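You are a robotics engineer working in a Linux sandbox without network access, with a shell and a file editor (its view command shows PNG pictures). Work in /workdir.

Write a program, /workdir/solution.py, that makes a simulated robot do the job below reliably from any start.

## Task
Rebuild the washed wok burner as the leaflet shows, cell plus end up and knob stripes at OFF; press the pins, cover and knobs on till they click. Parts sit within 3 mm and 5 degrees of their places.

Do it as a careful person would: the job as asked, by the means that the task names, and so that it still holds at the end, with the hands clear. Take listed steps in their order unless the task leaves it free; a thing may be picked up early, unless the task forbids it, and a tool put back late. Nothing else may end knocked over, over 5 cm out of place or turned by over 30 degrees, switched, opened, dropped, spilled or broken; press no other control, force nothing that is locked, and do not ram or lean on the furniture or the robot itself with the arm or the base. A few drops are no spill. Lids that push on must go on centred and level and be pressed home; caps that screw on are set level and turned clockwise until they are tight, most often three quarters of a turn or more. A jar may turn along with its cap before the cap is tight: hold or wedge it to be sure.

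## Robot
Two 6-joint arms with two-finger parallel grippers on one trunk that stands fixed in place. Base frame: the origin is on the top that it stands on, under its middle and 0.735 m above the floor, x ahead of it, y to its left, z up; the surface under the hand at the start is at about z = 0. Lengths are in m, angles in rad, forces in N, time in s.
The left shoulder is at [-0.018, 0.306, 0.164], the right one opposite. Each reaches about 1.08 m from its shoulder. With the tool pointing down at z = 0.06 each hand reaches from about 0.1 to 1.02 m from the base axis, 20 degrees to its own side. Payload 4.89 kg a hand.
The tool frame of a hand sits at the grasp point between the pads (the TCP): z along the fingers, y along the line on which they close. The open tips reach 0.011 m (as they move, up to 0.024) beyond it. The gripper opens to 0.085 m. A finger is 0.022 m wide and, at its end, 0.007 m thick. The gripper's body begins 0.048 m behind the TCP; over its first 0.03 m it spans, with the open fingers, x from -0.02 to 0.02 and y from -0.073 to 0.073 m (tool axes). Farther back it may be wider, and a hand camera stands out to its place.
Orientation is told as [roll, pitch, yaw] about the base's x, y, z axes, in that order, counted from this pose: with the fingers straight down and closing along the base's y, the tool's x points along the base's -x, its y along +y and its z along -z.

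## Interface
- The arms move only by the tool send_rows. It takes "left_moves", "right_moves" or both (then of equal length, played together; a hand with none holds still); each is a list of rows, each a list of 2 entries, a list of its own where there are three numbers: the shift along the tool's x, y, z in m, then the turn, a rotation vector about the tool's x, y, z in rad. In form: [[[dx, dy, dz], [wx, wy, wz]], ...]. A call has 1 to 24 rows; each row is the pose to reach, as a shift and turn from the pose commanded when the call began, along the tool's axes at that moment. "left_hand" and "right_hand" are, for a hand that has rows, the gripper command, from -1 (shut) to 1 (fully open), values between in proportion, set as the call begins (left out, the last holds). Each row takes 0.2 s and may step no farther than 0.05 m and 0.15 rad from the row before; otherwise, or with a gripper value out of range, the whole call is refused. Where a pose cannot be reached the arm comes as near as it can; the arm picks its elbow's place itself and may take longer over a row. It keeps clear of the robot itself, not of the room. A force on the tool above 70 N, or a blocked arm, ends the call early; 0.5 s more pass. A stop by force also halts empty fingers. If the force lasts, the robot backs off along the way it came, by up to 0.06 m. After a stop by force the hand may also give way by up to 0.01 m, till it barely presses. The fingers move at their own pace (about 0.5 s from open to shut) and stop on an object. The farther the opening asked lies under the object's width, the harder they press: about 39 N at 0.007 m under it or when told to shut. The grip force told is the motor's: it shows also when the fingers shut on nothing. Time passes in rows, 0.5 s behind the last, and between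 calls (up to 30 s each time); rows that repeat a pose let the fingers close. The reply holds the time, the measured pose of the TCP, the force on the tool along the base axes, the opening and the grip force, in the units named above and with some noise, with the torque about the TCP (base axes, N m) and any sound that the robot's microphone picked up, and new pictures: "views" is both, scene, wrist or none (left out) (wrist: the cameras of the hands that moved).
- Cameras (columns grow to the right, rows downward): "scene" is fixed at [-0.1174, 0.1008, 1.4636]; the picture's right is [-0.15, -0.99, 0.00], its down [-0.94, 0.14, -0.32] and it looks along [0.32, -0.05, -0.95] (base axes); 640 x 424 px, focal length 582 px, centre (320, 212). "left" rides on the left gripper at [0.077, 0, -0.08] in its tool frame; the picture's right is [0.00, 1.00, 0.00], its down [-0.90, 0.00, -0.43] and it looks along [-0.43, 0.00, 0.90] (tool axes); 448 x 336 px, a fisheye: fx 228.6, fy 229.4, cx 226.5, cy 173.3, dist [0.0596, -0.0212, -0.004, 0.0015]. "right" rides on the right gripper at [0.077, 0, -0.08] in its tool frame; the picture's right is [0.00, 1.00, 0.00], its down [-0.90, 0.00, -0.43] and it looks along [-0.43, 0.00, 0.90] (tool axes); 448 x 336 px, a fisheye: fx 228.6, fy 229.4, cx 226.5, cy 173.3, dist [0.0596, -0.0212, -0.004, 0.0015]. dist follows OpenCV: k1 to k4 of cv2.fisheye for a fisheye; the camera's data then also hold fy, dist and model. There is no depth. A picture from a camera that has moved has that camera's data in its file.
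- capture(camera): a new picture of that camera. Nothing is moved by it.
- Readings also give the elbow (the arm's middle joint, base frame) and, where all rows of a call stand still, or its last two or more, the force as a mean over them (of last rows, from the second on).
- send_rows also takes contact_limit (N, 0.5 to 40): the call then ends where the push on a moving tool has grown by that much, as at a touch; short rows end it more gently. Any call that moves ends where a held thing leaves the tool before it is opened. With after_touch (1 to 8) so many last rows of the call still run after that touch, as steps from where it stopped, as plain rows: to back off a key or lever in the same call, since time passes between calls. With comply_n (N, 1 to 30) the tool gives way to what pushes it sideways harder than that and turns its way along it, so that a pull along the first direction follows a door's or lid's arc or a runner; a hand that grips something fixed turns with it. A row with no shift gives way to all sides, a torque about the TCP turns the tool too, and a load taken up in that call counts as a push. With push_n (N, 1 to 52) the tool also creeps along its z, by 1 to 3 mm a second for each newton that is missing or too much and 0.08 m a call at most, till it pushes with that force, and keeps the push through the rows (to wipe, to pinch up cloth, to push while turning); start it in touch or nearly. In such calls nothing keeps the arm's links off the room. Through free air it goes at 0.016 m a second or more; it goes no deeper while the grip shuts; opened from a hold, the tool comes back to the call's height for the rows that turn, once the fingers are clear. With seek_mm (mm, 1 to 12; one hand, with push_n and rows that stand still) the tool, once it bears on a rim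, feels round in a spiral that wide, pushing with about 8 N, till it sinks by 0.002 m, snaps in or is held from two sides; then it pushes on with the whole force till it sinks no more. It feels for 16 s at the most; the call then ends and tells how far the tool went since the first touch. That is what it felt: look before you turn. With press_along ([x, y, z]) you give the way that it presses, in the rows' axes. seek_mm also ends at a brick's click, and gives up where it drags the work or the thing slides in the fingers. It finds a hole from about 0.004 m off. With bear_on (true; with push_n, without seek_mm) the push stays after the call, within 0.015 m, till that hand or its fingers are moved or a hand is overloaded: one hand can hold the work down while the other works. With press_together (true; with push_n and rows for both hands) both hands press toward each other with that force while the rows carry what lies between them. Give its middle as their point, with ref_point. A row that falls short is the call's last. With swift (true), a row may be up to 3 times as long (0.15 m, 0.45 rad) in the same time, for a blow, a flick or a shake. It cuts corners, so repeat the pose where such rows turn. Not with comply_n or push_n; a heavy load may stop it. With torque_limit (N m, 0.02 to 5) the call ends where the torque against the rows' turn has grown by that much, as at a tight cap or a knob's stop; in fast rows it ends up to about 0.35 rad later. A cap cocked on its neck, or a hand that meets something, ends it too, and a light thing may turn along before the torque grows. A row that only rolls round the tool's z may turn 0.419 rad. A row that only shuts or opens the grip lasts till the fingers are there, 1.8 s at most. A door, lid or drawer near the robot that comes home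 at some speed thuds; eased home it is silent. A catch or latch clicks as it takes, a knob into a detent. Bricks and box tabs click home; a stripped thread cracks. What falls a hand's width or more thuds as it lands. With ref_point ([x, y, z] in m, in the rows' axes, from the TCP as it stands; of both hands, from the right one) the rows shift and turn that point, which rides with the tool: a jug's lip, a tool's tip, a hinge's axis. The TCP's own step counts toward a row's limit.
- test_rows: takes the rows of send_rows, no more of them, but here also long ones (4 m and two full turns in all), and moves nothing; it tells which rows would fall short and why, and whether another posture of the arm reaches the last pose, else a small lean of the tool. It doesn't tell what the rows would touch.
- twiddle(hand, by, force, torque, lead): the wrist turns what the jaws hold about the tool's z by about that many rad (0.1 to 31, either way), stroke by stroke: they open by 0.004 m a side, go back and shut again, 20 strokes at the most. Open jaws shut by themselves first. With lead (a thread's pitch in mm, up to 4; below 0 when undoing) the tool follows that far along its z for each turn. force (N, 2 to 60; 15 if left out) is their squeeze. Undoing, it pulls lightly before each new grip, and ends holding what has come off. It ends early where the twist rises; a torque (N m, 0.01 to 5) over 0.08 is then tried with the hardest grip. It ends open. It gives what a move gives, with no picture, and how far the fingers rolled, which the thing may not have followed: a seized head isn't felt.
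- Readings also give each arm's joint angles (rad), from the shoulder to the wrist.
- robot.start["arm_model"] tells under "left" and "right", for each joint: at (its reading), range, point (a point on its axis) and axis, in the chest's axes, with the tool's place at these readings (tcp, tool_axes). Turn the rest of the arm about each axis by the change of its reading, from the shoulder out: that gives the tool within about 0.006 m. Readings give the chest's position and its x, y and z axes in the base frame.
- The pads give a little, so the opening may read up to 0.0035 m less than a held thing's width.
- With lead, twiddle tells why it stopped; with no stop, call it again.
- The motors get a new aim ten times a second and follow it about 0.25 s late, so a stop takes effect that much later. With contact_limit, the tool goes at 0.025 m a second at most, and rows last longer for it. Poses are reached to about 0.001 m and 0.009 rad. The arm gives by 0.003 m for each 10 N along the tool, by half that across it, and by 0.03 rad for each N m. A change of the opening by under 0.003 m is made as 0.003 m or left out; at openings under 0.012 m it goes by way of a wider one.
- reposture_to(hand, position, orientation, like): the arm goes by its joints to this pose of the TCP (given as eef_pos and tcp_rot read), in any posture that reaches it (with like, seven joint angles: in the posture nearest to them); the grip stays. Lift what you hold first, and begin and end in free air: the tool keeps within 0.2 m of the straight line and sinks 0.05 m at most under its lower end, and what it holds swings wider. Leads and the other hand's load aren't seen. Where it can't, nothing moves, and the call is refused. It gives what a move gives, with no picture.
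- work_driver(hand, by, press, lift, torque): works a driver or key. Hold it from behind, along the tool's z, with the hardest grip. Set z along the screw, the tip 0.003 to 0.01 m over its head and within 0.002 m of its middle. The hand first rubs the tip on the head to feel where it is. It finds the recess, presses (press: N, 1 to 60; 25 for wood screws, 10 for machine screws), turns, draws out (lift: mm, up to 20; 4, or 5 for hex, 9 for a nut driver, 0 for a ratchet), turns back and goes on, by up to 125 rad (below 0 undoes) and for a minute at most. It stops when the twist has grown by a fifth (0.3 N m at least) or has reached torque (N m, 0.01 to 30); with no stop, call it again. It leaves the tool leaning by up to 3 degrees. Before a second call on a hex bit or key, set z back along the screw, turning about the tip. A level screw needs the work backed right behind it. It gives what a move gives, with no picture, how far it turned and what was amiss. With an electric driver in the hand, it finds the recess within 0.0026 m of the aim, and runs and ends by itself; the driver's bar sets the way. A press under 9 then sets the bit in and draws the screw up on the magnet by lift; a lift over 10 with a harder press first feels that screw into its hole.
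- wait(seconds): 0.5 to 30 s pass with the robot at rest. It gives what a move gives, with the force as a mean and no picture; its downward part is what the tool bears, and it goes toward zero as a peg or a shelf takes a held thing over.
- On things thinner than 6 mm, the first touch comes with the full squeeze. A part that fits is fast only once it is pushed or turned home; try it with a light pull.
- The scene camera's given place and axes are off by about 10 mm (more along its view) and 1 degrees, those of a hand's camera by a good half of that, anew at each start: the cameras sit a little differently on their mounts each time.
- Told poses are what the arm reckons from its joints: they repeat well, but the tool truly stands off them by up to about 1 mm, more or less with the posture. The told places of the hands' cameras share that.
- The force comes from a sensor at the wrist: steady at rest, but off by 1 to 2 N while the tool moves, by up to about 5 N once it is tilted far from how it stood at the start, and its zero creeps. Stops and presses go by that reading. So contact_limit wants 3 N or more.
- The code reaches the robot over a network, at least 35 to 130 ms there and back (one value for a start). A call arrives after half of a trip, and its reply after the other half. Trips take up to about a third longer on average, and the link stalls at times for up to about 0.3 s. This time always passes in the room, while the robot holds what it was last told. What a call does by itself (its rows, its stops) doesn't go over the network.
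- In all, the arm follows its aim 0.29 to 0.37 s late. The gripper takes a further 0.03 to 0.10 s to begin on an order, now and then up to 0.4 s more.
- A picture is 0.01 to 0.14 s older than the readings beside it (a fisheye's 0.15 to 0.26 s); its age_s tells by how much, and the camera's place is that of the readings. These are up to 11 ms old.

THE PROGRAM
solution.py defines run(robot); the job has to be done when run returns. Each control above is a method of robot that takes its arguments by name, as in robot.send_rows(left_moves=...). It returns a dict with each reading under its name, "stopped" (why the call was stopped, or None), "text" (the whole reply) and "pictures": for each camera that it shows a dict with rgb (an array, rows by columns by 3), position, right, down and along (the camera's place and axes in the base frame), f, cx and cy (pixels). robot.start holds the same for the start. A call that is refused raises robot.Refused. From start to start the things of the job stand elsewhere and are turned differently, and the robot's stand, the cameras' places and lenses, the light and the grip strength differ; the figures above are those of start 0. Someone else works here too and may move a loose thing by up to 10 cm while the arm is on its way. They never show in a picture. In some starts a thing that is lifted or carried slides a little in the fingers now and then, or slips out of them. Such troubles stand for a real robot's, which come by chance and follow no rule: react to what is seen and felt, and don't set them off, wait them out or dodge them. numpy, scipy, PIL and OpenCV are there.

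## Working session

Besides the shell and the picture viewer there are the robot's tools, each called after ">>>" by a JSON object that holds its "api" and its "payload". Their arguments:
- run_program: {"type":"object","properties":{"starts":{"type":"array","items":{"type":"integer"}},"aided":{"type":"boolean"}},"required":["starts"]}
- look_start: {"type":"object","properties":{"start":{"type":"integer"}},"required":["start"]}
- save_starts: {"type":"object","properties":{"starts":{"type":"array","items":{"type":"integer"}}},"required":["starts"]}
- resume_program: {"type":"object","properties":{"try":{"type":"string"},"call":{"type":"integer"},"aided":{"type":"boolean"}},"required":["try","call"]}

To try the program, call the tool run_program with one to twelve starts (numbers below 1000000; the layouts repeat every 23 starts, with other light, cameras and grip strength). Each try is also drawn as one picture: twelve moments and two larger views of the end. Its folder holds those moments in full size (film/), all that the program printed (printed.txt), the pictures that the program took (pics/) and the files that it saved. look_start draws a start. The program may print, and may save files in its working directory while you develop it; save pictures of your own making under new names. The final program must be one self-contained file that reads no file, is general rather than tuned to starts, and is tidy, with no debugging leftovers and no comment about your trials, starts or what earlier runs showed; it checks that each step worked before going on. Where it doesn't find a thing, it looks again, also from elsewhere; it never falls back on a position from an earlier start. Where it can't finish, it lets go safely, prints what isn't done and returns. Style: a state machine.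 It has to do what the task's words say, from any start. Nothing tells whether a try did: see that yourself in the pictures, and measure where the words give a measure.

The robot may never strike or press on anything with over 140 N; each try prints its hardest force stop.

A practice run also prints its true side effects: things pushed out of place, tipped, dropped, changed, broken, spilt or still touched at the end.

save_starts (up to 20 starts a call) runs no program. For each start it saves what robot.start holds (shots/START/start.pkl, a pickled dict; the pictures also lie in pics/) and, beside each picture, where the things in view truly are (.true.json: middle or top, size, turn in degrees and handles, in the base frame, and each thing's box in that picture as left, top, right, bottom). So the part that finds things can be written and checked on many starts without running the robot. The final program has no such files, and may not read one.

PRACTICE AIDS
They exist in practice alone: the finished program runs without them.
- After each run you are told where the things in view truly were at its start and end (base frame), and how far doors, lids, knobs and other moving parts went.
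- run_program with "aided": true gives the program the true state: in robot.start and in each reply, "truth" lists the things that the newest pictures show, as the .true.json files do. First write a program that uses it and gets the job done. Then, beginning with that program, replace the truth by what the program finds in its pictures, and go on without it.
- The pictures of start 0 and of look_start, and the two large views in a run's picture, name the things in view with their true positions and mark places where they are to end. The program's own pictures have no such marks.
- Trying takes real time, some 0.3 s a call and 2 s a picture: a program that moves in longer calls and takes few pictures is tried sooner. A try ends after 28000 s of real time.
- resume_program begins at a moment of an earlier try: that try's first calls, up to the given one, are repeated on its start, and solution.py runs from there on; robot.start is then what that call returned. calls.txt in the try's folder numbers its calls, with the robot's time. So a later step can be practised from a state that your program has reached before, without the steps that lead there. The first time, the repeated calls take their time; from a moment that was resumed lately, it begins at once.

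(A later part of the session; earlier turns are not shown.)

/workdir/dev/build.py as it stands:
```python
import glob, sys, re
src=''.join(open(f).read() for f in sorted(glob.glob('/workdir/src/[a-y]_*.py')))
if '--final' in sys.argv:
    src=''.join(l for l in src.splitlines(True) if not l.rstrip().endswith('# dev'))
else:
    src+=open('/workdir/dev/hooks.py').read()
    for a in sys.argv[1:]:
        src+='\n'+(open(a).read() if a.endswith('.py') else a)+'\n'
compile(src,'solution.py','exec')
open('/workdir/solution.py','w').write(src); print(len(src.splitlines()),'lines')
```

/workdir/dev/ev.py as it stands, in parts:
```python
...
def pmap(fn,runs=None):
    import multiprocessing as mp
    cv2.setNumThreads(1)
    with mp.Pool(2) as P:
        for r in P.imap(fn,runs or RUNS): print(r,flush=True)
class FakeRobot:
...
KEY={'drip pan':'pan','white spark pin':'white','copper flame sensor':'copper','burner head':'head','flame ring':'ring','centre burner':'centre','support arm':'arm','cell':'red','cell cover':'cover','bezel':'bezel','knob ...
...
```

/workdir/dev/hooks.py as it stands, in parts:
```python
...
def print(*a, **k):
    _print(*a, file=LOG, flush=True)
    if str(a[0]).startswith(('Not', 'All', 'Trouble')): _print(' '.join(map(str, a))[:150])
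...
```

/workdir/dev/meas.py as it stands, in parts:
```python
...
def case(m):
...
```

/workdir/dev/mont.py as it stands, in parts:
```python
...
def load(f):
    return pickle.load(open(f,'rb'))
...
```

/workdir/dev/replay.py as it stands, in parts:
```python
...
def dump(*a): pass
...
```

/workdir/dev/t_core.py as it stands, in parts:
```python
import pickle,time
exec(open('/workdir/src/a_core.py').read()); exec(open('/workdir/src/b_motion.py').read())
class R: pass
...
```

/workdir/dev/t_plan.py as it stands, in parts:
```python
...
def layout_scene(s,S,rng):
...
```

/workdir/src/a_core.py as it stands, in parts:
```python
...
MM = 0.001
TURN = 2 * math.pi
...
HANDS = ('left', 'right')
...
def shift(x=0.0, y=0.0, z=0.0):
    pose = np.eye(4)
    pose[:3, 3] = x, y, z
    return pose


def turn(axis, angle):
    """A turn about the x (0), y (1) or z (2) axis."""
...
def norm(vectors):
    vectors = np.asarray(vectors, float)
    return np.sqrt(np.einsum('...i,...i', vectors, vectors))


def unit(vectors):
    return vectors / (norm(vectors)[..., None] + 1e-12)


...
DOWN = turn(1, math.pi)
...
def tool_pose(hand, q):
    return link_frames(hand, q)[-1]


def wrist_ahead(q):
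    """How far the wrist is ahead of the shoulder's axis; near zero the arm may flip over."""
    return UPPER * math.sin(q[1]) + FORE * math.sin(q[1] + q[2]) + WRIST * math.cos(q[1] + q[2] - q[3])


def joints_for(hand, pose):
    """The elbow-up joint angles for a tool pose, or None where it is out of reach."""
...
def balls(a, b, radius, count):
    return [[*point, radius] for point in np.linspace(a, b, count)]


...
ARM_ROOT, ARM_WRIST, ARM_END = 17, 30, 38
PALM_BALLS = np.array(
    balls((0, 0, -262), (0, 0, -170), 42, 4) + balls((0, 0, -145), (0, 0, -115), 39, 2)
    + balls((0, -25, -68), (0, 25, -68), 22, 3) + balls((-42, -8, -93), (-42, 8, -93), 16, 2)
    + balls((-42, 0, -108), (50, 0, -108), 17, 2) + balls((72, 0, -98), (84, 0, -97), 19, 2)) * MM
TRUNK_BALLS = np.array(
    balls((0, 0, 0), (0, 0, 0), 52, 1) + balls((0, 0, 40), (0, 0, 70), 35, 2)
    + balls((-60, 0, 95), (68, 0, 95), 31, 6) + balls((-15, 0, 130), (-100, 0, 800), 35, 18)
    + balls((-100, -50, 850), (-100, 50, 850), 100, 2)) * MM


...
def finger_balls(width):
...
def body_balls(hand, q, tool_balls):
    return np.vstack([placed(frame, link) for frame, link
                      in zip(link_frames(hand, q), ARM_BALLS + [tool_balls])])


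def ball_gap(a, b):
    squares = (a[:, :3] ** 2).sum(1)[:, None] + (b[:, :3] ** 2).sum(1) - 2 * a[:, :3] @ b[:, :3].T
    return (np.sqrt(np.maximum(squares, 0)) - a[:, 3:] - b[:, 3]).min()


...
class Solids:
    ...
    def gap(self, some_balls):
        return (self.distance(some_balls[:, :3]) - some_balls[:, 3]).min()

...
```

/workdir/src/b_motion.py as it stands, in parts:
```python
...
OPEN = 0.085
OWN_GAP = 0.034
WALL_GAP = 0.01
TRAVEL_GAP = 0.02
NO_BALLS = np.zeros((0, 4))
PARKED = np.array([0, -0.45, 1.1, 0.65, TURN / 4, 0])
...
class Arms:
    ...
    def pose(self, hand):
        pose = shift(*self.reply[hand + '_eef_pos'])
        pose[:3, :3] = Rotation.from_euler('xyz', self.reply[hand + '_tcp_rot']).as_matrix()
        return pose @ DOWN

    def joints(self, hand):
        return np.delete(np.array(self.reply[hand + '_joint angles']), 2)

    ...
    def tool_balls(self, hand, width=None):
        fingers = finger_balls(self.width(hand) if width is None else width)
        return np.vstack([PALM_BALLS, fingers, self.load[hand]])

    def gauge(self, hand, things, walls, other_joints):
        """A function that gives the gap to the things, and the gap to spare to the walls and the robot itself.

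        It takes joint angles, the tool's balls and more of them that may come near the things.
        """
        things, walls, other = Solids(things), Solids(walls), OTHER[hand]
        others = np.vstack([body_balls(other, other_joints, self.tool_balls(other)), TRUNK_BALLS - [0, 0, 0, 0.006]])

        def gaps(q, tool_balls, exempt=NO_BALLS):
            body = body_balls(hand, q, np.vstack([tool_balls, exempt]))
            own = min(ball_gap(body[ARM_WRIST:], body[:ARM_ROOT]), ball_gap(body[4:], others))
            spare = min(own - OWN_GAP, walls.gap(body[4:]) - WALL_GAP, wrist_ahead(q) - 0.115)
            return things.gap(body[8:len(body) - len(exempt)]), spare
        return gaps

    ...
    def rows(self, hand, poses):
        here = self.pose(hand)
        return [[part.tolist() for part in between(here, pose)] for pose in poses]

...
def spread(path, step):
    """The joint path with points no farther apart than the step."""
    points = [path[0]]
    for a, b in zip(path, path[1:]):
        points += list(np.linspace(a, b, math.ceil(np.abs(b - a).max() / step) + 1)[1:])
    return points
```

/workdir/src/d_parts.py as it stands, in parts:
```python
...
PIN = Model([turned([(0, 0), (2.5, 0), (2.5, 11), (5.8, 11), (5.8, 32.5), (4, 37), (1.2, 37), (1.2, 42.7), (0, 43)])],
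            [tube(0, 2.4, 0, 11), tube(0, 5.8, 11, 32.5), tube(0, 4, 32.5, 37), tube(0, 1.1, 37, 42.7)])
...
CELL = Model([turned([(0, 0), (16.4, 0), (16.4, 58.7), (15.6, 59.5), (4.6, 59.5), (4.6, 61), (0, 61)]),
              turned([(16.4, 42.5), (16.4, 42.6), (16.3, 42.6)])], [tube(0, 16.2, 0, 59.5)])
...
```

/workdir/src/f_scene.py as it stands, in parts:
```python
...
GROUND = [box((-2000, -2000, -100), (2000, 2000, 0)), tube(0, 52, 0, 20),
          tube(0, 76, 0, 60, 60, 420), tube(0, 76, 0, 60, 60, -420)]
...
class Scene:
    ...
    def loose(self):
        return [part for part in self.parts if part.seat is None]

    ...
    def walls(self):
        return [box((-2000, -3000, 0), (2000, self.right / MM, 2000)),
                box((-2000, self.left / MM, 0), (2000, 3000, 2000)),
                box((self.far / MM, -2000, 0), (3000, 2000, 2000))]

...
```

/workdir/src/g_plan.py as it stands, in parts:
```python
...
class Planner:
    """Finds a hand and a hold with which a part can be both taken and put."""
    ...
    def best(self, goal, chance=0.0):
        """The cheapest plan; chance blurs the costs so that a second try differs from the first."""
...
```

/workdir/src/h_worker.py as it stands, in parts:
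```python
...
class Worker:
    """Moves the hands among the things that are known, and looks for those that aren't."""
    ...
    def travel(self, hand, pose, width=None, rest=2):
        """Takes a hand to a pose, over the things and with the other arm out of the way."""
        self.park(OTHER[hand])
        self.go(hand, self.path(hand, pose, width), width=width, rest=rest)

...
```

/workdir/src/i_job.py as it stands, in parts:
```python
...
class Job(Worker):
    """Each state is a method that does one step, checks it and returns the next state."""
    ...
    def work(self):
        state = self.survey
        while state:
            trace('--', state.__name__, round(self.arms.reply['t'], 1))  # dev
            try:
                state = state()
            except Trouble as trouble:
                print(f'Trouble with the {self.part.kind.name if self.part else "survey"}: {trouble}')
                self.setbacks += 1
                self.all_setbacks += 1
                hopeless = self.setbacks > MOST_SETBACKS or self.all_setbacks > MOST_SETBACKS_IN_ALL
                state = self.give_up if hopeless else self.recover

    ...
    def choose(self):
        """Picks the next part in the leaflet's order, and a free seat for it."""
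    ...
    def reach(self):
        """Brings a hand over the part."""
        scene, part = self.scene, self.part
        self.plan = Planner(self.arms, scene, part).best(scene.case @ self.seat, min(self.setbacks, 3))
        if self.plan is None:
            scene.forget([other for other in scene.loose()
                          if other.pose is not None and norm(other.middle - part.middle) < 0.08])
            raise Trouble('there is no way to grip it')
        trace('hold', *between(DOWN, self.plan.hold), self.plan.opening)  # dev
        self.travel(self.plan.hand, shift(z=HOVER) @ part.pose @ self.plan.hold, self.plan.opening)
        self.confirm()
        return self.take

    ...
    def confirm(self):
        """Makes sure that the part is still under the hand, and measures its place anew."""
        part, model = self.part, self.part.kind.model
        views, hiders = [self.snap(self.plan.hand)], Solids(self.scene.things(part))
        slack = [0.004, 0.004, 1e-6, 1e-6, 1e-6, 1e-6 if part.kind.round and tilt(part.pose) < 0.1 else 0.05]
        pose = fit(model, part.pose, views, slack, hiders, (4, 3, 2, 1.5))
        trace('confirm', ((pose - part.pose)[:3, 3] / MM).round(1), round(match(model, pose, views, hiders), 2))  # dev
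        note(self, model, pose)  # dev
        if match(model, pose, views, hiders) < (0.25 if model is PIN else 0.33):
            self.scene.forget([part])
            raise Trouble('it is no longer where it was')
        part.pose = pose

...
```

View /workdir/pics/a.png

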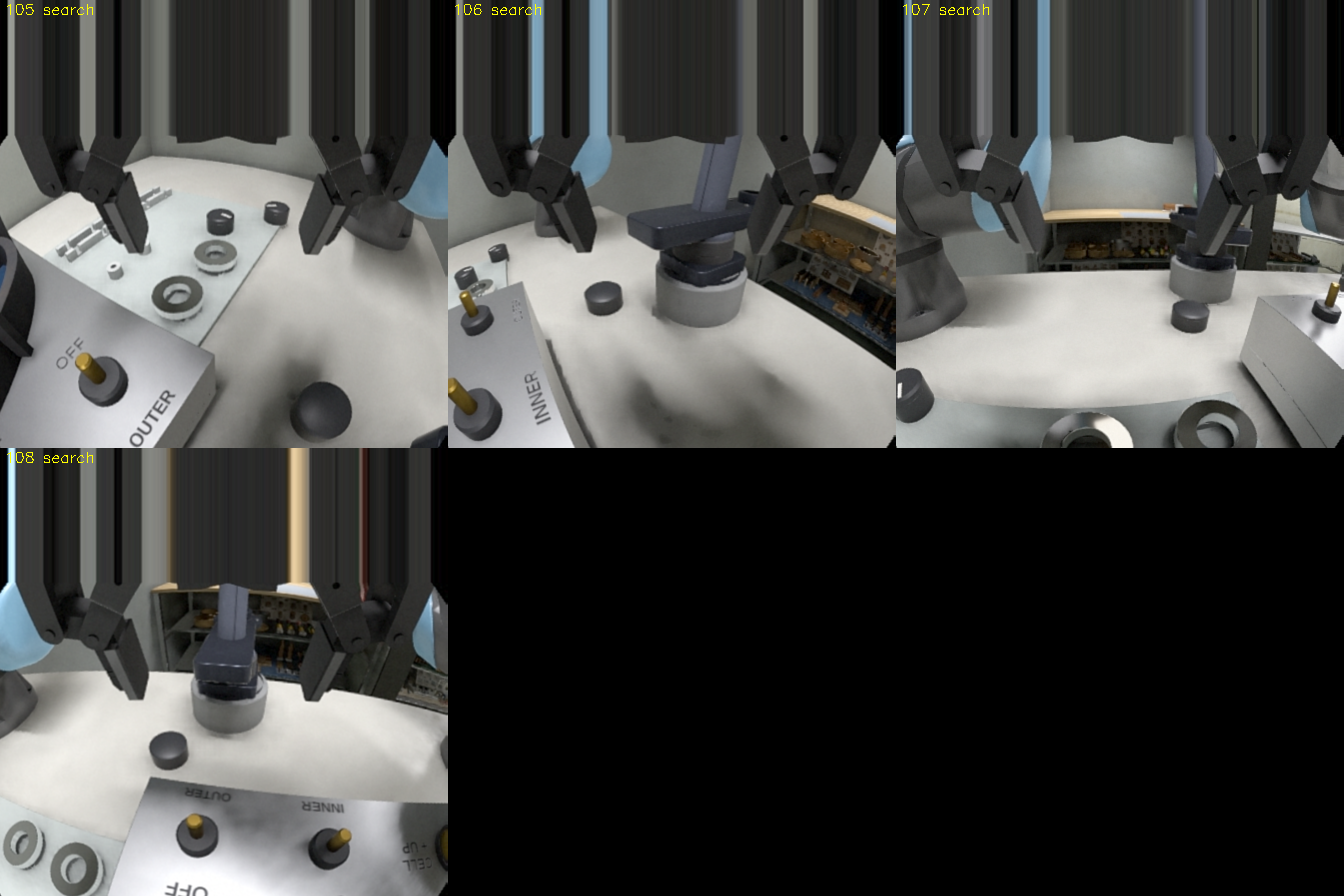

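```bash
cd /workdir && grep -v truth runs/005_start0/printed.txt | head -c 1500; echo; grep -h "short\|near" runs/00[4-8]*/printed.txt | head -5 | cut -c1-500
```

```text
{'stopped': None, 'text': 'every row is in reach', 'every row is in reach': '', 'pictures': {}}
{'stopped': None, 'text': "left hand would fall short: row 2 (row 2: the arm would meet the robot's body; short by 0.115 m and 0.0 rad; no clear posture reaches the last pose from here; it does with the tool turned by [0.0, 0.524, 0.0] rad about the base axes)", 'left hand would fall short': "row 2 (row 2: the arm would meet the robot's body; short by 0.115 m and 0.0 rad; no clear posture reaches the last pose from here; it does with the tool turned by [0.0, 0.524, 0.0] rad about the base axes)", 'pictures': {}}
-2.6 left hand would fall short: row 3 (row 3: the arm would meet the robot's body; short by 0.092 m and 0.0 rad; no clear posture reaches the last pose from here; it does with the tool turned by [0.227, 0.14, 0.0] rad about the base axes)
-2 left hand would fall short: row 3 (row 3: the arm would meet the robot's body; short by 0.173 m and 0.0 rad; no clear posture reaches the last pose from here; it does with the tool turned by [0.105, 0.244, 0.0] rad about the base axes)
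-1.5 left hand would fall short: row 3 (row 3: the arm would meet the robot's body; short by 0.18 m and 0.0 rad; no clear posture reaches the last pose from here; it does with the tool turned by [0.175, 0.192, 0.0] rad about the base axes)
-1 left hand would fall short: row 3 (row 3: the arm would meet the robot's body; short by 0.176 m and 0.0 rad; no clear posture reaches the last pose from here; it do
{'stopped': None, 'text': "left hand would fall short: row 2 (row 2: the arm would meet the robot's body; short by 0.115 m and 0.0 rad; no clear posture reaches the last pose from here; it does with the tool turned by [0.0, 0.524, 0.0] rad about the base axes)", 'left hand would fall short': "row 2 (row 2: the arm would meet the robot's body; short by 0.115 m and 0.0 rad; no clear posture reaches the last pose from here; it does with the tool turned by [0.0, 0.524, 0.0] rad about the base axes)"
-2.6 left hand would fall short: row 3 (row 3: the arm would meet the robot's body; short by 0.092 m and 0.0 rad; no clear posture reaches the last pose from here; it does with the tool turned by [0.227, 0.14, 0.0] rad about the base axes)
-2 left hand would fall short: row 3 (row 3: the arm would meet the robot's body; short by 0.173 m and 0.0 rad; no clear posture reaches the last pose from here; it does with the tool turned by [0.105, 0.244, 0.0] rad about the base axes)
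-1.5 left hand would fall short: row 3 (row 3: the arm would meet the robot's body; short by 0.18 m and 0.0 rad; no clear posture reaches the last pose from here; it does with the tool turned by [0.175, 0.192, 0.0] rad about the base axes)
-1 left hand would fall short: row 3 (row 3: the arm would meet the robot's body; short by 0.176 m and 0.0 rad; no clear posture reaches the last pose from here; it does with the tool turned by [0.052, 0.262, 0.0] rad about the base axes)
```

```bash
cd /workdir && cat > dev/x_oracle.py <<'EOF'
def _run(robot):
    w=Worker(robot); a=w.arms; rng=np.random.default_rng(1); OUT=[]
    for hand in HANDS:
        sg=1 if hand=='left' else -1
        for width in (0.085,0.052):
            w.travel(hand, shift(0.32,0.08*sg,0.25)@DOWN, width)
            n=0
            while n<130:
                ang=rng.uniform(-1.7,1.7); r=rng.uniform(0.05,0.13); p=np.array([r*math.cos(ang),r*math.sin(ang),rng.uniform(0.02,0.12)])
                R=turn(2,rng.uniform(0,TURN))@turn(1,rng.uniform(-0.9,0.9))@DOWN
                out=unit(np.array([math.cos(ang*0.7),math.sin(ang*0.7),0.1]))
                P=[shift(*(p+out*d))@R for d in (0.16,0.0)]
                Q=[joints_for(hand,x) for x in P]
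                if any(q is None for q in Q): continue
                g=a.gauge(hand,GROUND,GROUND,PARKED); tb=a.tool_balls(hand)
                if g(Q[0],tb)[1]<0.005 or g(Q[1],tb)[1]>-0.005 or min(wrist_ahead(q) for q in Q)<0.12: continue
                path=spread([a.joints(hand),joints_for(hand,shift(z=0.1)@P[0]) if joints_for(hand,shift(z=0.1)@P[0]) is not None else Q[0],Q[0]],0.8)
                poses=[tool_pose(hand,q) for q in path[1:]]+[shift(*(p+out*d))@R for d in (0.12,0.08,0.04,0)]
                try: t=robot.test_rows(**{hand+'_moves':a.rows(hand,poses)})['text']
                except robot.Refused as e: t='REF '+str(e)
                OUT.append((hand,a.width(hand),poses,out,t)); n+=1
    pickle.dump(OUT,open('oracle.pkl','wb'))
EOF
python3 dev/build.py dev/x_oracle.py
```

```text
1958 lines
```

>>> {"api": "run_program", "payload": {"starts": [33]}}

```text
start 33: the program ran to its end; ended at 71 s after 526 calls; force stops 0; side effects: none; picture: runs/015_start33/film.png
truly, at the start (base frame, m): wok burner case middle [0.33, 0.101, 0.05], turned -90.0 degrees; blue drip pan middle [0.374, 0.396, 0.01], turned -92.0 degrees; burner head middle [0.183, 0.336, 0.022], turned 94.0 degrees; brass flame ring middle [0.193, 0.535, 0.008], turned -177.0 degrees; brass centre burner middle [0.337, -0.197, 0.019], turned -89.0 degrees; red cell middle [0.337, -0.247, 0.039], turned -89.0 degrees; wok support arm middle [0.422, -0.095, 0.04], turned 1.0 degrees; wok support arm middle [0.422, -0.143, 0.04], turned 1.0 degrees; wok support arm middle [0.423, -0.191, 0.04], turned 1.0 degrees; wok support arm middle [0.423, -0.239, 0.04], turned 1.0 degrees; wok support arm middle [0.424, -0.287, 0.04], turned 1.0 degrees; chrome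 bezel middle [0.246, -0.093, 0.02], turned -89.0 degrees; chrome bezel middle [0.246, -0.165, 0.02], turned -89.0 degrees; cell cover middle [0.095, -0.055, 0.011], turned 162.0 degrees; white spark pin middle [0.345, -0.37, 0.022], turned 37.0 degrees; black gas knob middle [0.278, -0.234, 0.02], turned 80.0 degrees
truly, at the end (base frame, m): wok burner case middle [0.33, 0.101, 0.05], turned -90.0 degrees; blue drip pan middle [0.374, 0.396, 0.01], turned -92.0 degrees; burner head middle [0.183, 0.336, 0.022], turned 94.0 degrees; brass flame ring middle [0.193, 0.535, 0.008], turned -177.0 degrees; brass centre burner middle [0.337, -0.197, 0.019], turned -89.0 degrees; red cell middle [0.337, -0.247, 0.039], turned -89.0 degrees; wok support arm middle [0.422, -0.095, 0.04], turned 1.0 degrees; wok support arm middle [0.422, -0.143, 0.04], turned 1.0 degrees; wok support arm middle [0.423, -0.191, 0.04], turned 1.0 degrees; wok support arm middle [0.423, -0.239, 0.04], turned 1.0 degrees; wok support arm middle [0.424, -0.287, 0.04], turned 1.0 degrees; chrome bezel middle [0.246, -0.093, 0.02], turned -89.0 degrees; chrome bezel middle [0.246, -0.165, 0.02], turned -89.0 degrees; cell cover middle [0.095, -0.055, 0.011], turned 162.0 degrees; white spark pin middle [0.345, -0.37, 0.022], turned 37.0 degrees; black gas knob middle [0.278, -0.234, 0.02], turned 80.0 degrees
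```

```bash
cd /workdir && cat > /tmp/o.py <<'EOF'
exec(open('/workdir/dev/ev.py').read())
import re, collections
O=pickle.load(open('/workdir/runs/015_start33/oracle.pkl','rb'))
C=collections.Counter(); rows=[]; B=[]
for hand,w,poses,out,t in O:
    m=re.findall(r"row (\d+): ([^;]*); short by ([\d.]+) m and ([\d.]+) rad",t)
    if not m: C[t[:30]]+=1; 
    else: C[m[-1][1]]+=1
    if m and int(m[0][0])>=len(poses)-3 and 'body' in m[0][1] and float(m[0][3])<0.02:
        k=int(m[0][0])-1; pose=shift(*out*float(m[0][2]))@poses[k]; hit=True
    elif 'every row' in t: pose=poses[-1]; hit=False
    else: continue
    q=joints_for(hand,pose); tb=np.vstack([PALM_BALLS,finger_balls(w)]); body=body_balls(hand,q,tb)[4:]; T=TRUNK_BALLS-[0,0,0,.006]
    D=norm(body[:,None,:3]-T[None,:,:3])-body[:,3:]-T[:,3]; i,j=np.unravel_index(D.argmin(),D.shape)
    full=body_balls(hand,q,tb); own=ball_gap(full[ARM_WRIST:],full[:ARM_ROOT])
    i+=4; part='arm' if i<ARM_END else f'palm{i-ARM_END}' if i<ARM_END+len(PALM_BALLS) else 'finger'
    rows.append((part,'disc' if j==0 else 'neck' if j<3 else f'plate{j-3}' if j<9 else 'pole',hit,D.min(),own)); B.append((hand,w,pose,hit))
print(C); pickle.dump(B,open('/tmp/bound.pkl','wb'))
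G=collections.defaultdict(list)
for p,t,hit,d,own in rows:
    if own>0.04: G[p,t,hit].append(d*1000)
for k in sorted(G): print(k,len(G[k]),np.percentile(G[k],[0,25,50,75,100]).round())
print(O[3][-1][:600])
EOF
python3 /tmp/o.py
```

```text
Counter({'every row is in reach': 238, "the arm would meet the robot's body": 202, 'joint 6 at its end (1 is at the shoulder)': 73, 'the arm would meet the other arm': 7})
('arm', 'pole', False) 19 [-30. -17.  -9.  -0.  25.]
('arm', 'pole', True) 35 [-26. -23. -19. -15.  -8.]
('finger', 'disc', False) 2 [ 9. 12. 15. 18. 21.]
('finger', 'disc', True) 2 [ 0.  6. 12. 18. 24.]
('finger', 'neck', True) 5 [ 2.  5.  6.  7. 21.]
('finger', 'plate3', False) 2 [12. 14. 16. 19. 21.]
('finger', 'plate3', True) 7 [-8. -4. -3.  1.  4.]
('finger', 'plate4', False) 38 [-32. -16.  -8.  -1.  16.]
('finger', 'plate4', True) 58 [-36. -25. -19. -10.   4.]
('finger', 'plate5', False) 135 [-34. -18.  -7.   8.  45.]
('finger', 'plate5', True) 27 [-33. -27. -22. -17.  13.]
('finger', 'pole', False) 12 [-11.  -2.   0.   5.  22.]
('finger', 'pole', True) 11 [-11.  -7.  -5.  -3.   0.]
('palm0', 'pole', False) 1 [-5. -5. -5. -5. -5.]
('palm0', 'pole', True) 9 [-26. -23. -17. -13. -12.]
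('palm1', 'pole', False) 1 [8. 8. 8. 8. 8.]
('palm10', 'plate4', False) 1 [-20. -20. -20. -20. -20.]
('palm11', 'plate4', True) 1 [-24. -24. -24. -24. -24.]
('palm11', 'plate5', True) 2 [-35. -34. -33. -32. -31.]
('palm12', 'plate5', True) 2 [-17. -14. -11.  -9.  -6.]
('palm13', 'plate4', False) 2 [-4. -2. -0.  1.  3.]
('palm13', 'plate4', True) 1 [-33. -33. -33. -33. -33.]
('palm13', 'plate5', False) 1 [12. 12. 12. 12. 12.]
('palm13', 'plate5', True) 1 [11. 11. 11. 11. 11.]
('palm13', 'pole', True) 1 [-12. -12. -12. -12. -12.]
('palm14', 'neck', True) 1 [4. 4. 4. 4. 4.]
('palm14', 'plate3', True) 1 [-11. -11. -11. -11. -11.]
('palm14', 'plate4', False) 1 [-0. -0. -0. -0. -0.]
('palm14', 'plate4', True) 1 [-18. -18. -18. -18. -18.]
('palm14', 'plate5', False) 2 [25. 26. 27. 28. 29.]
('palm14', 'plate5', True) 1 [10. 10. 10. 10. 10.]
('palm14', 'pole', False) 5 [-2. -1.  2. 17. 17.]
('palm14', 'pole', True) 15 [-14. -10.  -9.  -5.  -2.]
('palm2', 'pole', False) 1 [14. 14. 14. 14. 14.]
('palm2', 'pole', True) 1 [-10. -10. -10. -10. -10.]
('palm3', 'pole', False) 1 [-15. -15. -15. -15. -15.]
('palm3', 'pole', True) 1 [-9. -9. -9. -9. -9.]
('palm4', 'plate0', False) 1 [1. 1. 1. 1. 1.]
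('palm5', 'plate5', True) 1 [-21. -21. -21. -21. -21.]
('palm6', 'plate5', False) 2 [-26. -23. -21. -18. -16.]
('palm6', 'plate5', True) 1 [-35. -35. -35. -35. -35.]
('palm7', 'plate5', False) 2 [-12.  -7.  -3.   1.   6.]
('palm7', 'plate5', True) 2 [-19. -19. -19. -19. -19.]
('palm8', 'plate5', False) 4 [-25. -24. -22. -16.  -5.]
('palm8', 'plate5', True) 6 [-39. -34. -32. -29. -27.]
('palm9', 'plate5', False) 4 [-15.   5.  18.  26.  31.]
('palm9', 'plate5', True) 4 [-25. -24. -19. -13.  -7.]
('palm9', 'pole', False) 1 [22. 22. 22. 22. 22.]
left hand would fall short: row 6 (row 6: the arm would meet the robot's body; short by 0.006 m and 0.0 rad; no clear posture reaches the last pose from here; it does with the tool turned by [-0.175, 0.017, 0.192] rad about the base axes)
```

```bash
cd /workdir && python3 - <<'EOF'
import re
def sub(f,a,b,n=1):
    s=open(f).read(); assert s.count(a)>=1,(f,a); assert n!=1 or s.count(a)==1,(f,a,s.count(a)); open(f,'w').write(s.replace(a,b))
sub('src/a_core.py','''TRUNK_BALLS = np.array(
    balls((0, 0, 0), (0, 0, 0), 52, 1) + balls((0, 0, 40), (0, 0, 70), 35, 2)
    + balls((-60, 0, 95), (68, 0, 95), 31, 6) + balls((-15, 0, 130), (-100, 0, 800), 35, 18)
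    + balls((-100, -50, 850), (-100, 50, 850), 100, 2)) * MM
''','''FOOT_BALLS = np.array(balls((0, 0, 0), (0, 0, 0), 52, 1) + balls((0, 0, 40), (0, 0, 70), 35, 2)) * MM
MAST_BALLS = np.array(balls((-60, 0, 95), (68, 0, 95), 31, 6) + balls((-15, 0, 130), (-100, 0, 800), 35, 18)
                      + balls((-100, -50, 850), (-100, 50, 850), 100, 2)) * MM
TRUNK_BALLS = np.vstack([FOOT_BALLS, MAST_BALLS])
''')
sub('src/b_motion.py','''OWN_GAP = 0.034
WALL_GAP = 0.01
''','''LINK_GAP = 0.034
HAND_GAP = 0.012
''')
sub('src/b_motion.py','''        others = np.vstack([body_balls(other, other_joints, self.tool_balls(other)), TRUNK_BALLS - [0, 0, 0, 0.006]])
''','''        others = np.vstack([body_balls(other, other_joints, self.tool_balls(other)), FOOT_BALLS - [0, 0, 0, 0.006]])
''')
sub('src/b_motion.py','''            own = min(ball_gap(body[ARM_WRIST:], body[:ARM_ROOT]), ball_gap(body[4:], others))
            spare = min(own - OWN_GAP, walls.gap(body[4:]) - WALL_GAP, wrist_ahead(q) - 0.115)
''','''            links = min(ball_gap(body[ARM_WRIST:], body[:ARM_ROOT]), ball_gap(body[4:], others), walls.gap(body[8:ARM_END]))
            rest = min(ball_gap(body[8:], MAST_BALLS), walls.gap(body[4:]))
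            spare = min(links - LINK_GAP, rest - HAND_GAP, wrist_ahead(q) - 0.115)
''')
EOF
export OMP_NUM_THREADS=1 OPENBLAS_NUM_THREADS=1; time python3 dev/t_plan.py
```

```text
0 t=190 cpu=21 white:l4.2/0.4 ring:l5.6/0.4
1 t=195 cpu=18 ring:l6.8/0.4
2 t=197 cpu=36 ring:r5.6/0.2 bezel:l5.7/0.4 knob:l2.8/0.4 knob:r7.7/0.8
3 t=178 cpu=27 ring:l7.1/0.6 cover:r4.6/0.6
4 t=175 cpu=33 white:r3.0/0.4 ring:r6.3/0.2 knob:l2.7/0.4 knob:NONE[ 17. -40.]
5 t=203 cpu=24 ring:l6.5/0.4
6 t=186 cpu=25 copper:NONE[10. -5.] head:l2.3/0.4 ring:l5.6/0.4
7 t=197 cpu=15 ring:l5.8/0.0
8 t=192 cpu=25 white:l3.6/0.4 ring:l6.0/0.2 knob:r7.5/1.0
9 t=205 cpu=16 head:l3.2/0.4 ring:l9.2/0.4
10 t=186 cpu=18 head:l3.9/0.4 ring:l5.6/0.4 cover:l4.4/0.4
11 t=198 cpu=22 ring:l5.9/0.0 knob:r6.8/0.8
12 t=195 cpu=16 ring:l5.6/0.4 cover:r4.3/0.6
13 t=188 cpu=13 ring:l6.8/0.4
14 t=200 cpu=13 ring:l6.0/0.2
15 t=200 cpu=25 white:r4.5/0.6 ring:r6.2/0.0 knob:r3.4/0.4
16 t=187 cpu=18 ring:l6.0/0.2 knob:l3.4/0.4
17 t=192 cpu=12 ring:l6.4/0.4
18 t=188 cpu=22 head:l3.0/0.4 ring:l5.6/0.4 cover:r7.0/0.6 knob:l3.5/0.4
19 t=198 cpu=17 white:r3.3/0.4 copper:r3.5/0.4 ring:l5.7/0.0
20 t=198 cpu=22 ring:r6.1/0.2
21 t=216 cpu=21 copper:l4.8/0.4 bezel:l5.8/0.2 knob:l2.6/0.4
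22 t=210 cpu=23 ring:l8.3/0.6 bezel:l5.5/0.4 knob:l2.5/0.4
real	4m13.359s
user	8m2.557s
sys	0m0.214s
```

```bash
cd /workdir && for r in runs/01[0234]_*; do f=$r/trace.txt; [ -f $f ] || f=$r/printed.txt; echo "$(basename $r): $(grep -h '^Trouble' $f | sed 's/Trouble with the //; s/; the commanded.*//; s/the hand was stopped: stopped in //; s/the held thing left the tool/SLIP/; s/it is no longer where it was/moved/; s/there is no way to grip it/nogrip/' | uniq -c | sed 's/^ *//' | cut -c1-60 | head -6 | tr '\n' '|')"; done | cut -c1-260
```

```text
010_start2: 1 Trouble: not found|
010_start5: 2 Trouble: not found|1 Trouble: no grip|6 Trouble: not found|
012_start0: 9 burner head: the right arm was stopped on its way: out of |
012_start1: 3 cell cover: it did not go in|6 cell cover: the hand was stopped: out of reach|
012_start10: 1 survey: the left arm was stopped on its way: stopped in ro|
012_start11: 
012_start12: 1 copper flame sensor: moved|9 burner head: the right arm was stopped on its way: out of |
012_start13: 1 flame ring: the fingers did not close on it|1 centre burner: row 5 (left hand): SLIP|1 support arm: moved|
012_start3: 1 drip pan: moved|1 centre burner: row 5 (left hand): SLIP|1 support arm: row 5 (right hand): SLIP|9 support arm: no grip was found|
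012_start4: 9 support arm: it did not go in|
012_start6: 1 drip pan: the fingers did not close on it|1 white spark pin: it did not go in|
012_start7: 
012_start8: 
012_start9: 
013_start23: 1 white spark pin: it has not clicked home|3 white spark pin: it was not found|1 Trouble while stopping: the right arm was stopped on its w|
013_start27: 
013_start45: 1 white spark pin: moved|3 white spark pin: it was not found|
014_start24: 
014_start25: 1 cell cover: moved|
014_start26: 1 drip pan: the right arm was stopped on its way: stopped in|
014_start28: 1 survey: the right arm was stopped on its way: stopped in r|1 drip pan: the right arm was stopped on its way: stopped in|1 drip pan: the right arm was stopped on its way: stopped in|1 white spark pin: nogrip|2 white spark pin: moved|1 white spark
014_start33: 1 centre burner: row 5 (left hand): SLIP|10 cell cover: nogrip|
014_start35: 
014_start37: 1 copper flame sensor: row 5 (left hand): SLIP|9 copper flame sensor: nogrip|
014_start38: 2 copper flame sensor: it did not go in|
014_start39: 10 copper flame sensor: nogrip|
014_start40: 
014_start46: 1 support arm: row 5 (left hand): SLIP|1 cell: the left arm was stopped on its way: stopped in row |1 cell: nogrip|
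014_start68: 2 white spark pin: nogrip|
```

```bash
cd /workdir && grep -h -B3 -A3 '^Trouble' runs/014_start26/trace.txt | cut -c1-220; echo; grep -h -B6 -A22 -m1 '^Trouble' runs/014_start46/trace.txt | cut -c1-170; echo;  grep -h -B6 -A26 -m1 '^Trouble with the support' runs/012_start3/trace.txt | cut -c1-170
```

```text
    held 0.78 0.77 [-0.1 -0.2  1. ]
    watch [-1.7 -0.1 -0.8] [-0.3  0.3 -0. ]
    -- bring 196.8
Trouble with the drip pan: the right arm was stopped on its way: stopped in row 4 (right hand): the held thing left the tool; the commanded pose is now the measured one
    -- recover 198.4
    recover 0.0 None | 
    -- choose 201.0

    confirm [ 0.2  0.3 -0. ] 0.67
    -- take 508.5
    down None [0.1858 0.0457 0.2903] [-0.2  0.1  0.7]
    [snap 90 left]
    confirm [0.1 0.1 0. ] 0.77
    grip 0.0061 [-0.6  0.2  0.7] 38.2
Trouble with the support arm: the hand was stopped: stopped in row 5 (left hand): the held thing left the tool; the commanded pose is now the measured one
    -- recover 515.1
    recover 0.0 None | 
    -- choose 517.6
    Next: support arm
    -- search 517.6
    look left [ 0.46 -0.26  0.11] 3.44 49.0
    [snap 91 left]
    look left [ 0.28 -0.24  0.1 ] 1.67 27.8
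    [snap 92 left]
    look left [ 0.54 -0.19  0.11] 1.34 20.1
    [snap 93 left]
    support arm 0.79 [ 417. -239.   40.] 0.0 TAKEN
    -- reach 526.2
    plan support arm left 2.06
    hold [-0.017   0.     -0.0667] [0. 0. 0.] 0.028
    [snap 94 left]
    confirm [0.3 0.2 0. ] 0.72
    -- take 530.5
    down None [-0.196  -0.0801 -0.1095] [0.7 0.5 0.1]
    [snap 95 left]
    confirm [ 0.2 -0.3 -0. ] 0.74
    grip 0.0061 [ 0.6 -0.1  0.1] 37.9

    [snap 88 right]
    hover [ 0.2  1.9 -0. ] 0.7637
    -- take 515.1
    down None [ 0.4866  0.2115 -0.111 ] [-0.1 -0.5  1.3]
    [snap 89 right]
    grip 0.0061 [-0.6 -0.7  0.8] 25.4
Trouble with the support arm: the hand was stopped: stopped in row 5 (right hand): the held thing left the tool; the commanded pose is now the measured one
    -- recover 521.8
    recover 0.0 None | 
    [snap 90 right]
    -- choose 523.1
    -- search 523.1
    look right [ 0.48 -0.36  0.12] 7.2 77.0
    [snap 91 right]
    look right [ 0.43 -0.39  0.1 ] 2.86 46.1
    [snap 92 right]
    look right [ 0.57 -0.42  0.12] 1.91 29.2
    [snap 93 right]
    support arm 0.73 [ 495. -301.   40.] 0.0 TAKEN
    support arm 0.69 [ 483. -397.   40.] 0.0 
    support arm 0.69 [ 488. -349.   40.] 0.0 
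    support arm 0.47 [ 483. -398.   40.] 0.0 
    support arm 0.39 [ 479. -396.   28.] 0.91 
    support arm 0.35 [ 413. -423.   28.] 0.98 
    support arm 0.35 [ 524. -439.   48.] 0.0 
    support arm 0.34 [ 466. -352.   31.] 0.9 
    support arm 0.33 [ 407. -417.   35.] 0.94 
    support arm 0.31 [ 482. -304.   33.] 0.47 
    support arm 0.29 [ 475. -364.   25.] 0.88 
    support arm 0.29 [ 464. -344.   26.] 0.91 
    support arm 0.27 [ 462. -343.   28.] 0.96 
    support arm 0.26 [ 397. -412.   35.] 0.53 
    support arm 0.25 [ 530. -508.  109.] 0.01 
```

```bash
cd /workdir
cat > dev/t_lying.py <<'EOF'
exec(open('/workdir/dev/t_plan.py').read().split('def f(s):')[0])
def f(s):
    global trace
    L=[]; trace=lambda *a: L.append(a); out=[]; t0=time.process_time()
    for rep in range(2):
        J=Job(FakeRobot({h:PARKED for h in HANDS})); S=J.scene; layout_scene(s,S,np.random.default_rng(s+100*rep))
        while S.loose():
            J.choose(); p=J.part
            if p.kind.model in (PIN,CELL):
                plan=Planner(J.arms,S,p).best(S.case@J.seat); d=round(math.degrees(math.atan2(p.pose[1,2],p.pose[0,2])))
                out.append(f'{KEY[p.kind.name]}:'+(f'NONE{(p.middle*100).round()[:2]}{d}' if plan is None else f'{L[-1][3]:.1f}'))
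            p.seat=J.seat; p.pose=S.case@J.seat
    return f'{s} cpu={time.process_time()-t0:.0f} '+' '.join(out)
pmap(f,[int(a) for a in sys.argv[1:] if a.isdigit()] or range(23))
EOF
export OMP_NUM_THREADS=1 OPENBLAS_NUM_THREADS=1; time python3 dev/t_lying.py --lying; grep -h "copper.*TAKEN" runs/014_start39/trace.txt runs/014_start37/trace.txt | sort | uniq -c
```

```text
0 cpu=3 white:NONE[ 22. -47.]173 copper:NONE[11. -8.]105 red:8.9 white:NONE[ 22. -39.]159 copper:14.8 red:7.5
1 cpu=2 white:NONE[53. -9.]55 copper:NONE[ 53. -24.]-180 red:7.9 white:NONE[56. -2.]150 copper:NONE[ 55. -15.]-148 red:7.6
2 cpu=2 white:NONE[ 27. -58.]9 copper:12.4 red:NONE[ 33. -46.]-171 white:9.2 copper:13.4 red:5.8
3 cpu=3 white:14.8 copper:12.7 red:7.9 white:NONE[ 61. -25.]-19 copper:10.3 red:6.0
4 cpu=2 white:15.2 copper:NONE[ 48. -42.]164 red:6.7 white:NONE[ 19. -52.]-11 copper:NONE[ 19. -50.]6 red:NONE[ 32. -47.]-153
5 cpu=3 white:NONE[ 53. -36.]-6 copper:NONE[ 25. -47.]-127 red:7.0 white:10.5 copper:NONE[ 50. -30.]175 red:NONE[ 31. -42.]171
6 cpu=3 white:NONE[ 55. -16.]136 copper:NONE[ 6. -8.]89 red:8.8 white:NONE[ 57. -19.]16 copper:12.7 red:8.2
7 cpu=3 white:NONE[ 32. -39.]10 copper:NONE[ 40. -12.]-86 red:NONE[ 33. -33.]-180 white:NONE[ 38. -37.]-25 copper:12.3 red:7.6
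8 cpu=2 white:14.5 copper:NONE[ 31. -28.]42 red:7.0 white:NONE[ 18. -25.]69 copper:NONE[49. -8.]110 red:NONE[ 34. -23.]-113
9 cpu=3 white:15.6 copper:12.2 red:6.8 white:NONE[52. -7.]178 copper:NONE[ 47. -32.]-91 red:NONE[ 33. -31.]-162
10 cpu=3 white:NONE[ 35. -34.]-152 copper:10.3 red:6.2 white:14.7 copper:NONE[ 52. -18.]5 red:NONE[ 29. -29.]178
11 cpu=3 white:NONE[ 34. -30.]-109 copper:12.8 red:8.5 white:15.2 copper:NONE[ 25. -29.]129 red:7.0
12 cpu=2 white:11.9 copper:14.2 red:5.8 white:NONE[ 37. -34.]-96 copper:10.4 red:12.3
13 cpu=2 white:NONE[ 43. -33.]-122 copper:NONE[53. -2.]-157 red:9.4 white:NONE[ 44. -29.]131 copper:11.8 red:8.6
14 cpu=2 white:8.7 copper:9.8 red:NONE[ 30. -25.]-115 white:13.3 copper:NONE[ 50. -25.]-61 red:NONE[ 29. -25.]-163
15 cpu=2 white:16.8 copper:9.2 red:10.9 white:NONE[ 15. -58.]65 copper:12.5 red:5.9
16 cpu=2 white:NONE[ 51. -33.]-99 copper:12.7 red:NONE[ 25. -19.]-161 white:11.2 copper:NONE[11.  4.]140 red:NONE[ 26. -24.]-152
17 cpu=2 white:NONE[ 36. -34.]175 copper:NONE[ 43. -35.]127 red:6.6 white:NONE[ 40. -33.]26 copper:12.8 red:NONE[ 29. -22.]-180
18 cpu=3 white:NONE[ 29. -31.]-109 copper:NONE[ 29. -12.]53 red:11.1 white:10.6 copper:NONE[52. -6.]127 red:7.0
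19 cpu=2 white:NONE[ 19. -24.]76 copper:NONE[ 21. -33.]143 red:6.8 white:NONE[ 13. -22.]130 copper:NONE[ 35. -47.]-25 red:9.9
20 cpu=2 white:9.8 copper:12.7 red:7.6 white:18.5 copper:NONE[ 47. -58.]-40 red:NONE[ 35. -52.]-96
21 cpu=2 white:12.6 copper:NONE[ 19. -39.]-90 red:NONE[ 30. -50.]-176 white:11.8 copper:NONE[ 13. -30.]111 red:6.8
22 cpu=3 white:NONE[ 47. -28.]171 copper:11.3 red:6.5 white:NONE[ 49. -36.]139 copper:11.7 red:7.2
      1     copper flame sensor 0.5 [ 251. -315.    4.] 1.45 TAKEN
      1     copper flame sensor 0.55 [327. -35.  14.] 1.48 TAKEN
      1     copper flame sensor 0.57 [326. -36.  12.] 1.42 TAKEN
      1     copper flame sensor 0.58 [326. -36.  12.] 1.46 TAKEN
      1     copper flame sensor 0.58 [327. -35.  14.] 1.48 TAKEN
      1     copper flame sensor 0.59 [327. -36.  14.] 1.51 TAKEN
      1     copper flame sensor 0.6 [320. -12.  29.] 0.0 TAKEN
      1     copper flame sensor 0.6 [327. -35.  14.] 1.57 TAKEN
      1     copper flame sensor 0.6 [327. -36.  13.] 1.44 TAKEN
      1     copper flame sensor 0.61 [ 250. -315.    5.] 1.49 TAKEN
      1     copper flame sensor 0.63 [326. -36.  12.] 1.59 TAKEN
      1     copper flame sensor 0.64 [ 250. -315.    6.] 1.57 TAKEN
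      1     copper flame sensor 0.64 [321. -12.  29.] 0.0 TAKEN
      1     copper flame sensor 0.65 [ 250. -315.    5.] 1.56 TAKEN
      1     copper flame sensor 0.67 [ 250. -315.    5.] 1.53 TAKEN
      1     copper flame sensor 0.67 [ 250. -316.    6.] 1.56 TAKEN
      1     copper flame sensor 0.68 [ 250. -315.    5.] 1.58 TAKEN
      1     copper flame sensor 0.68 [ 250. -316.    6.] 1.55 TAKEN
      1     copper flame sensor 0.68 [326. -35.  14.] 1.57 TAKEN
      1     copper flame sensor 0.7 [ 250. -315.    6.] 1.58 TAKEN
      1     copper flame sensor 0.71 [ 250. -315.    6.] 1.58 TAKEN
real	0m30.060s
user	0m56.229s
sys	0m0.825s
```

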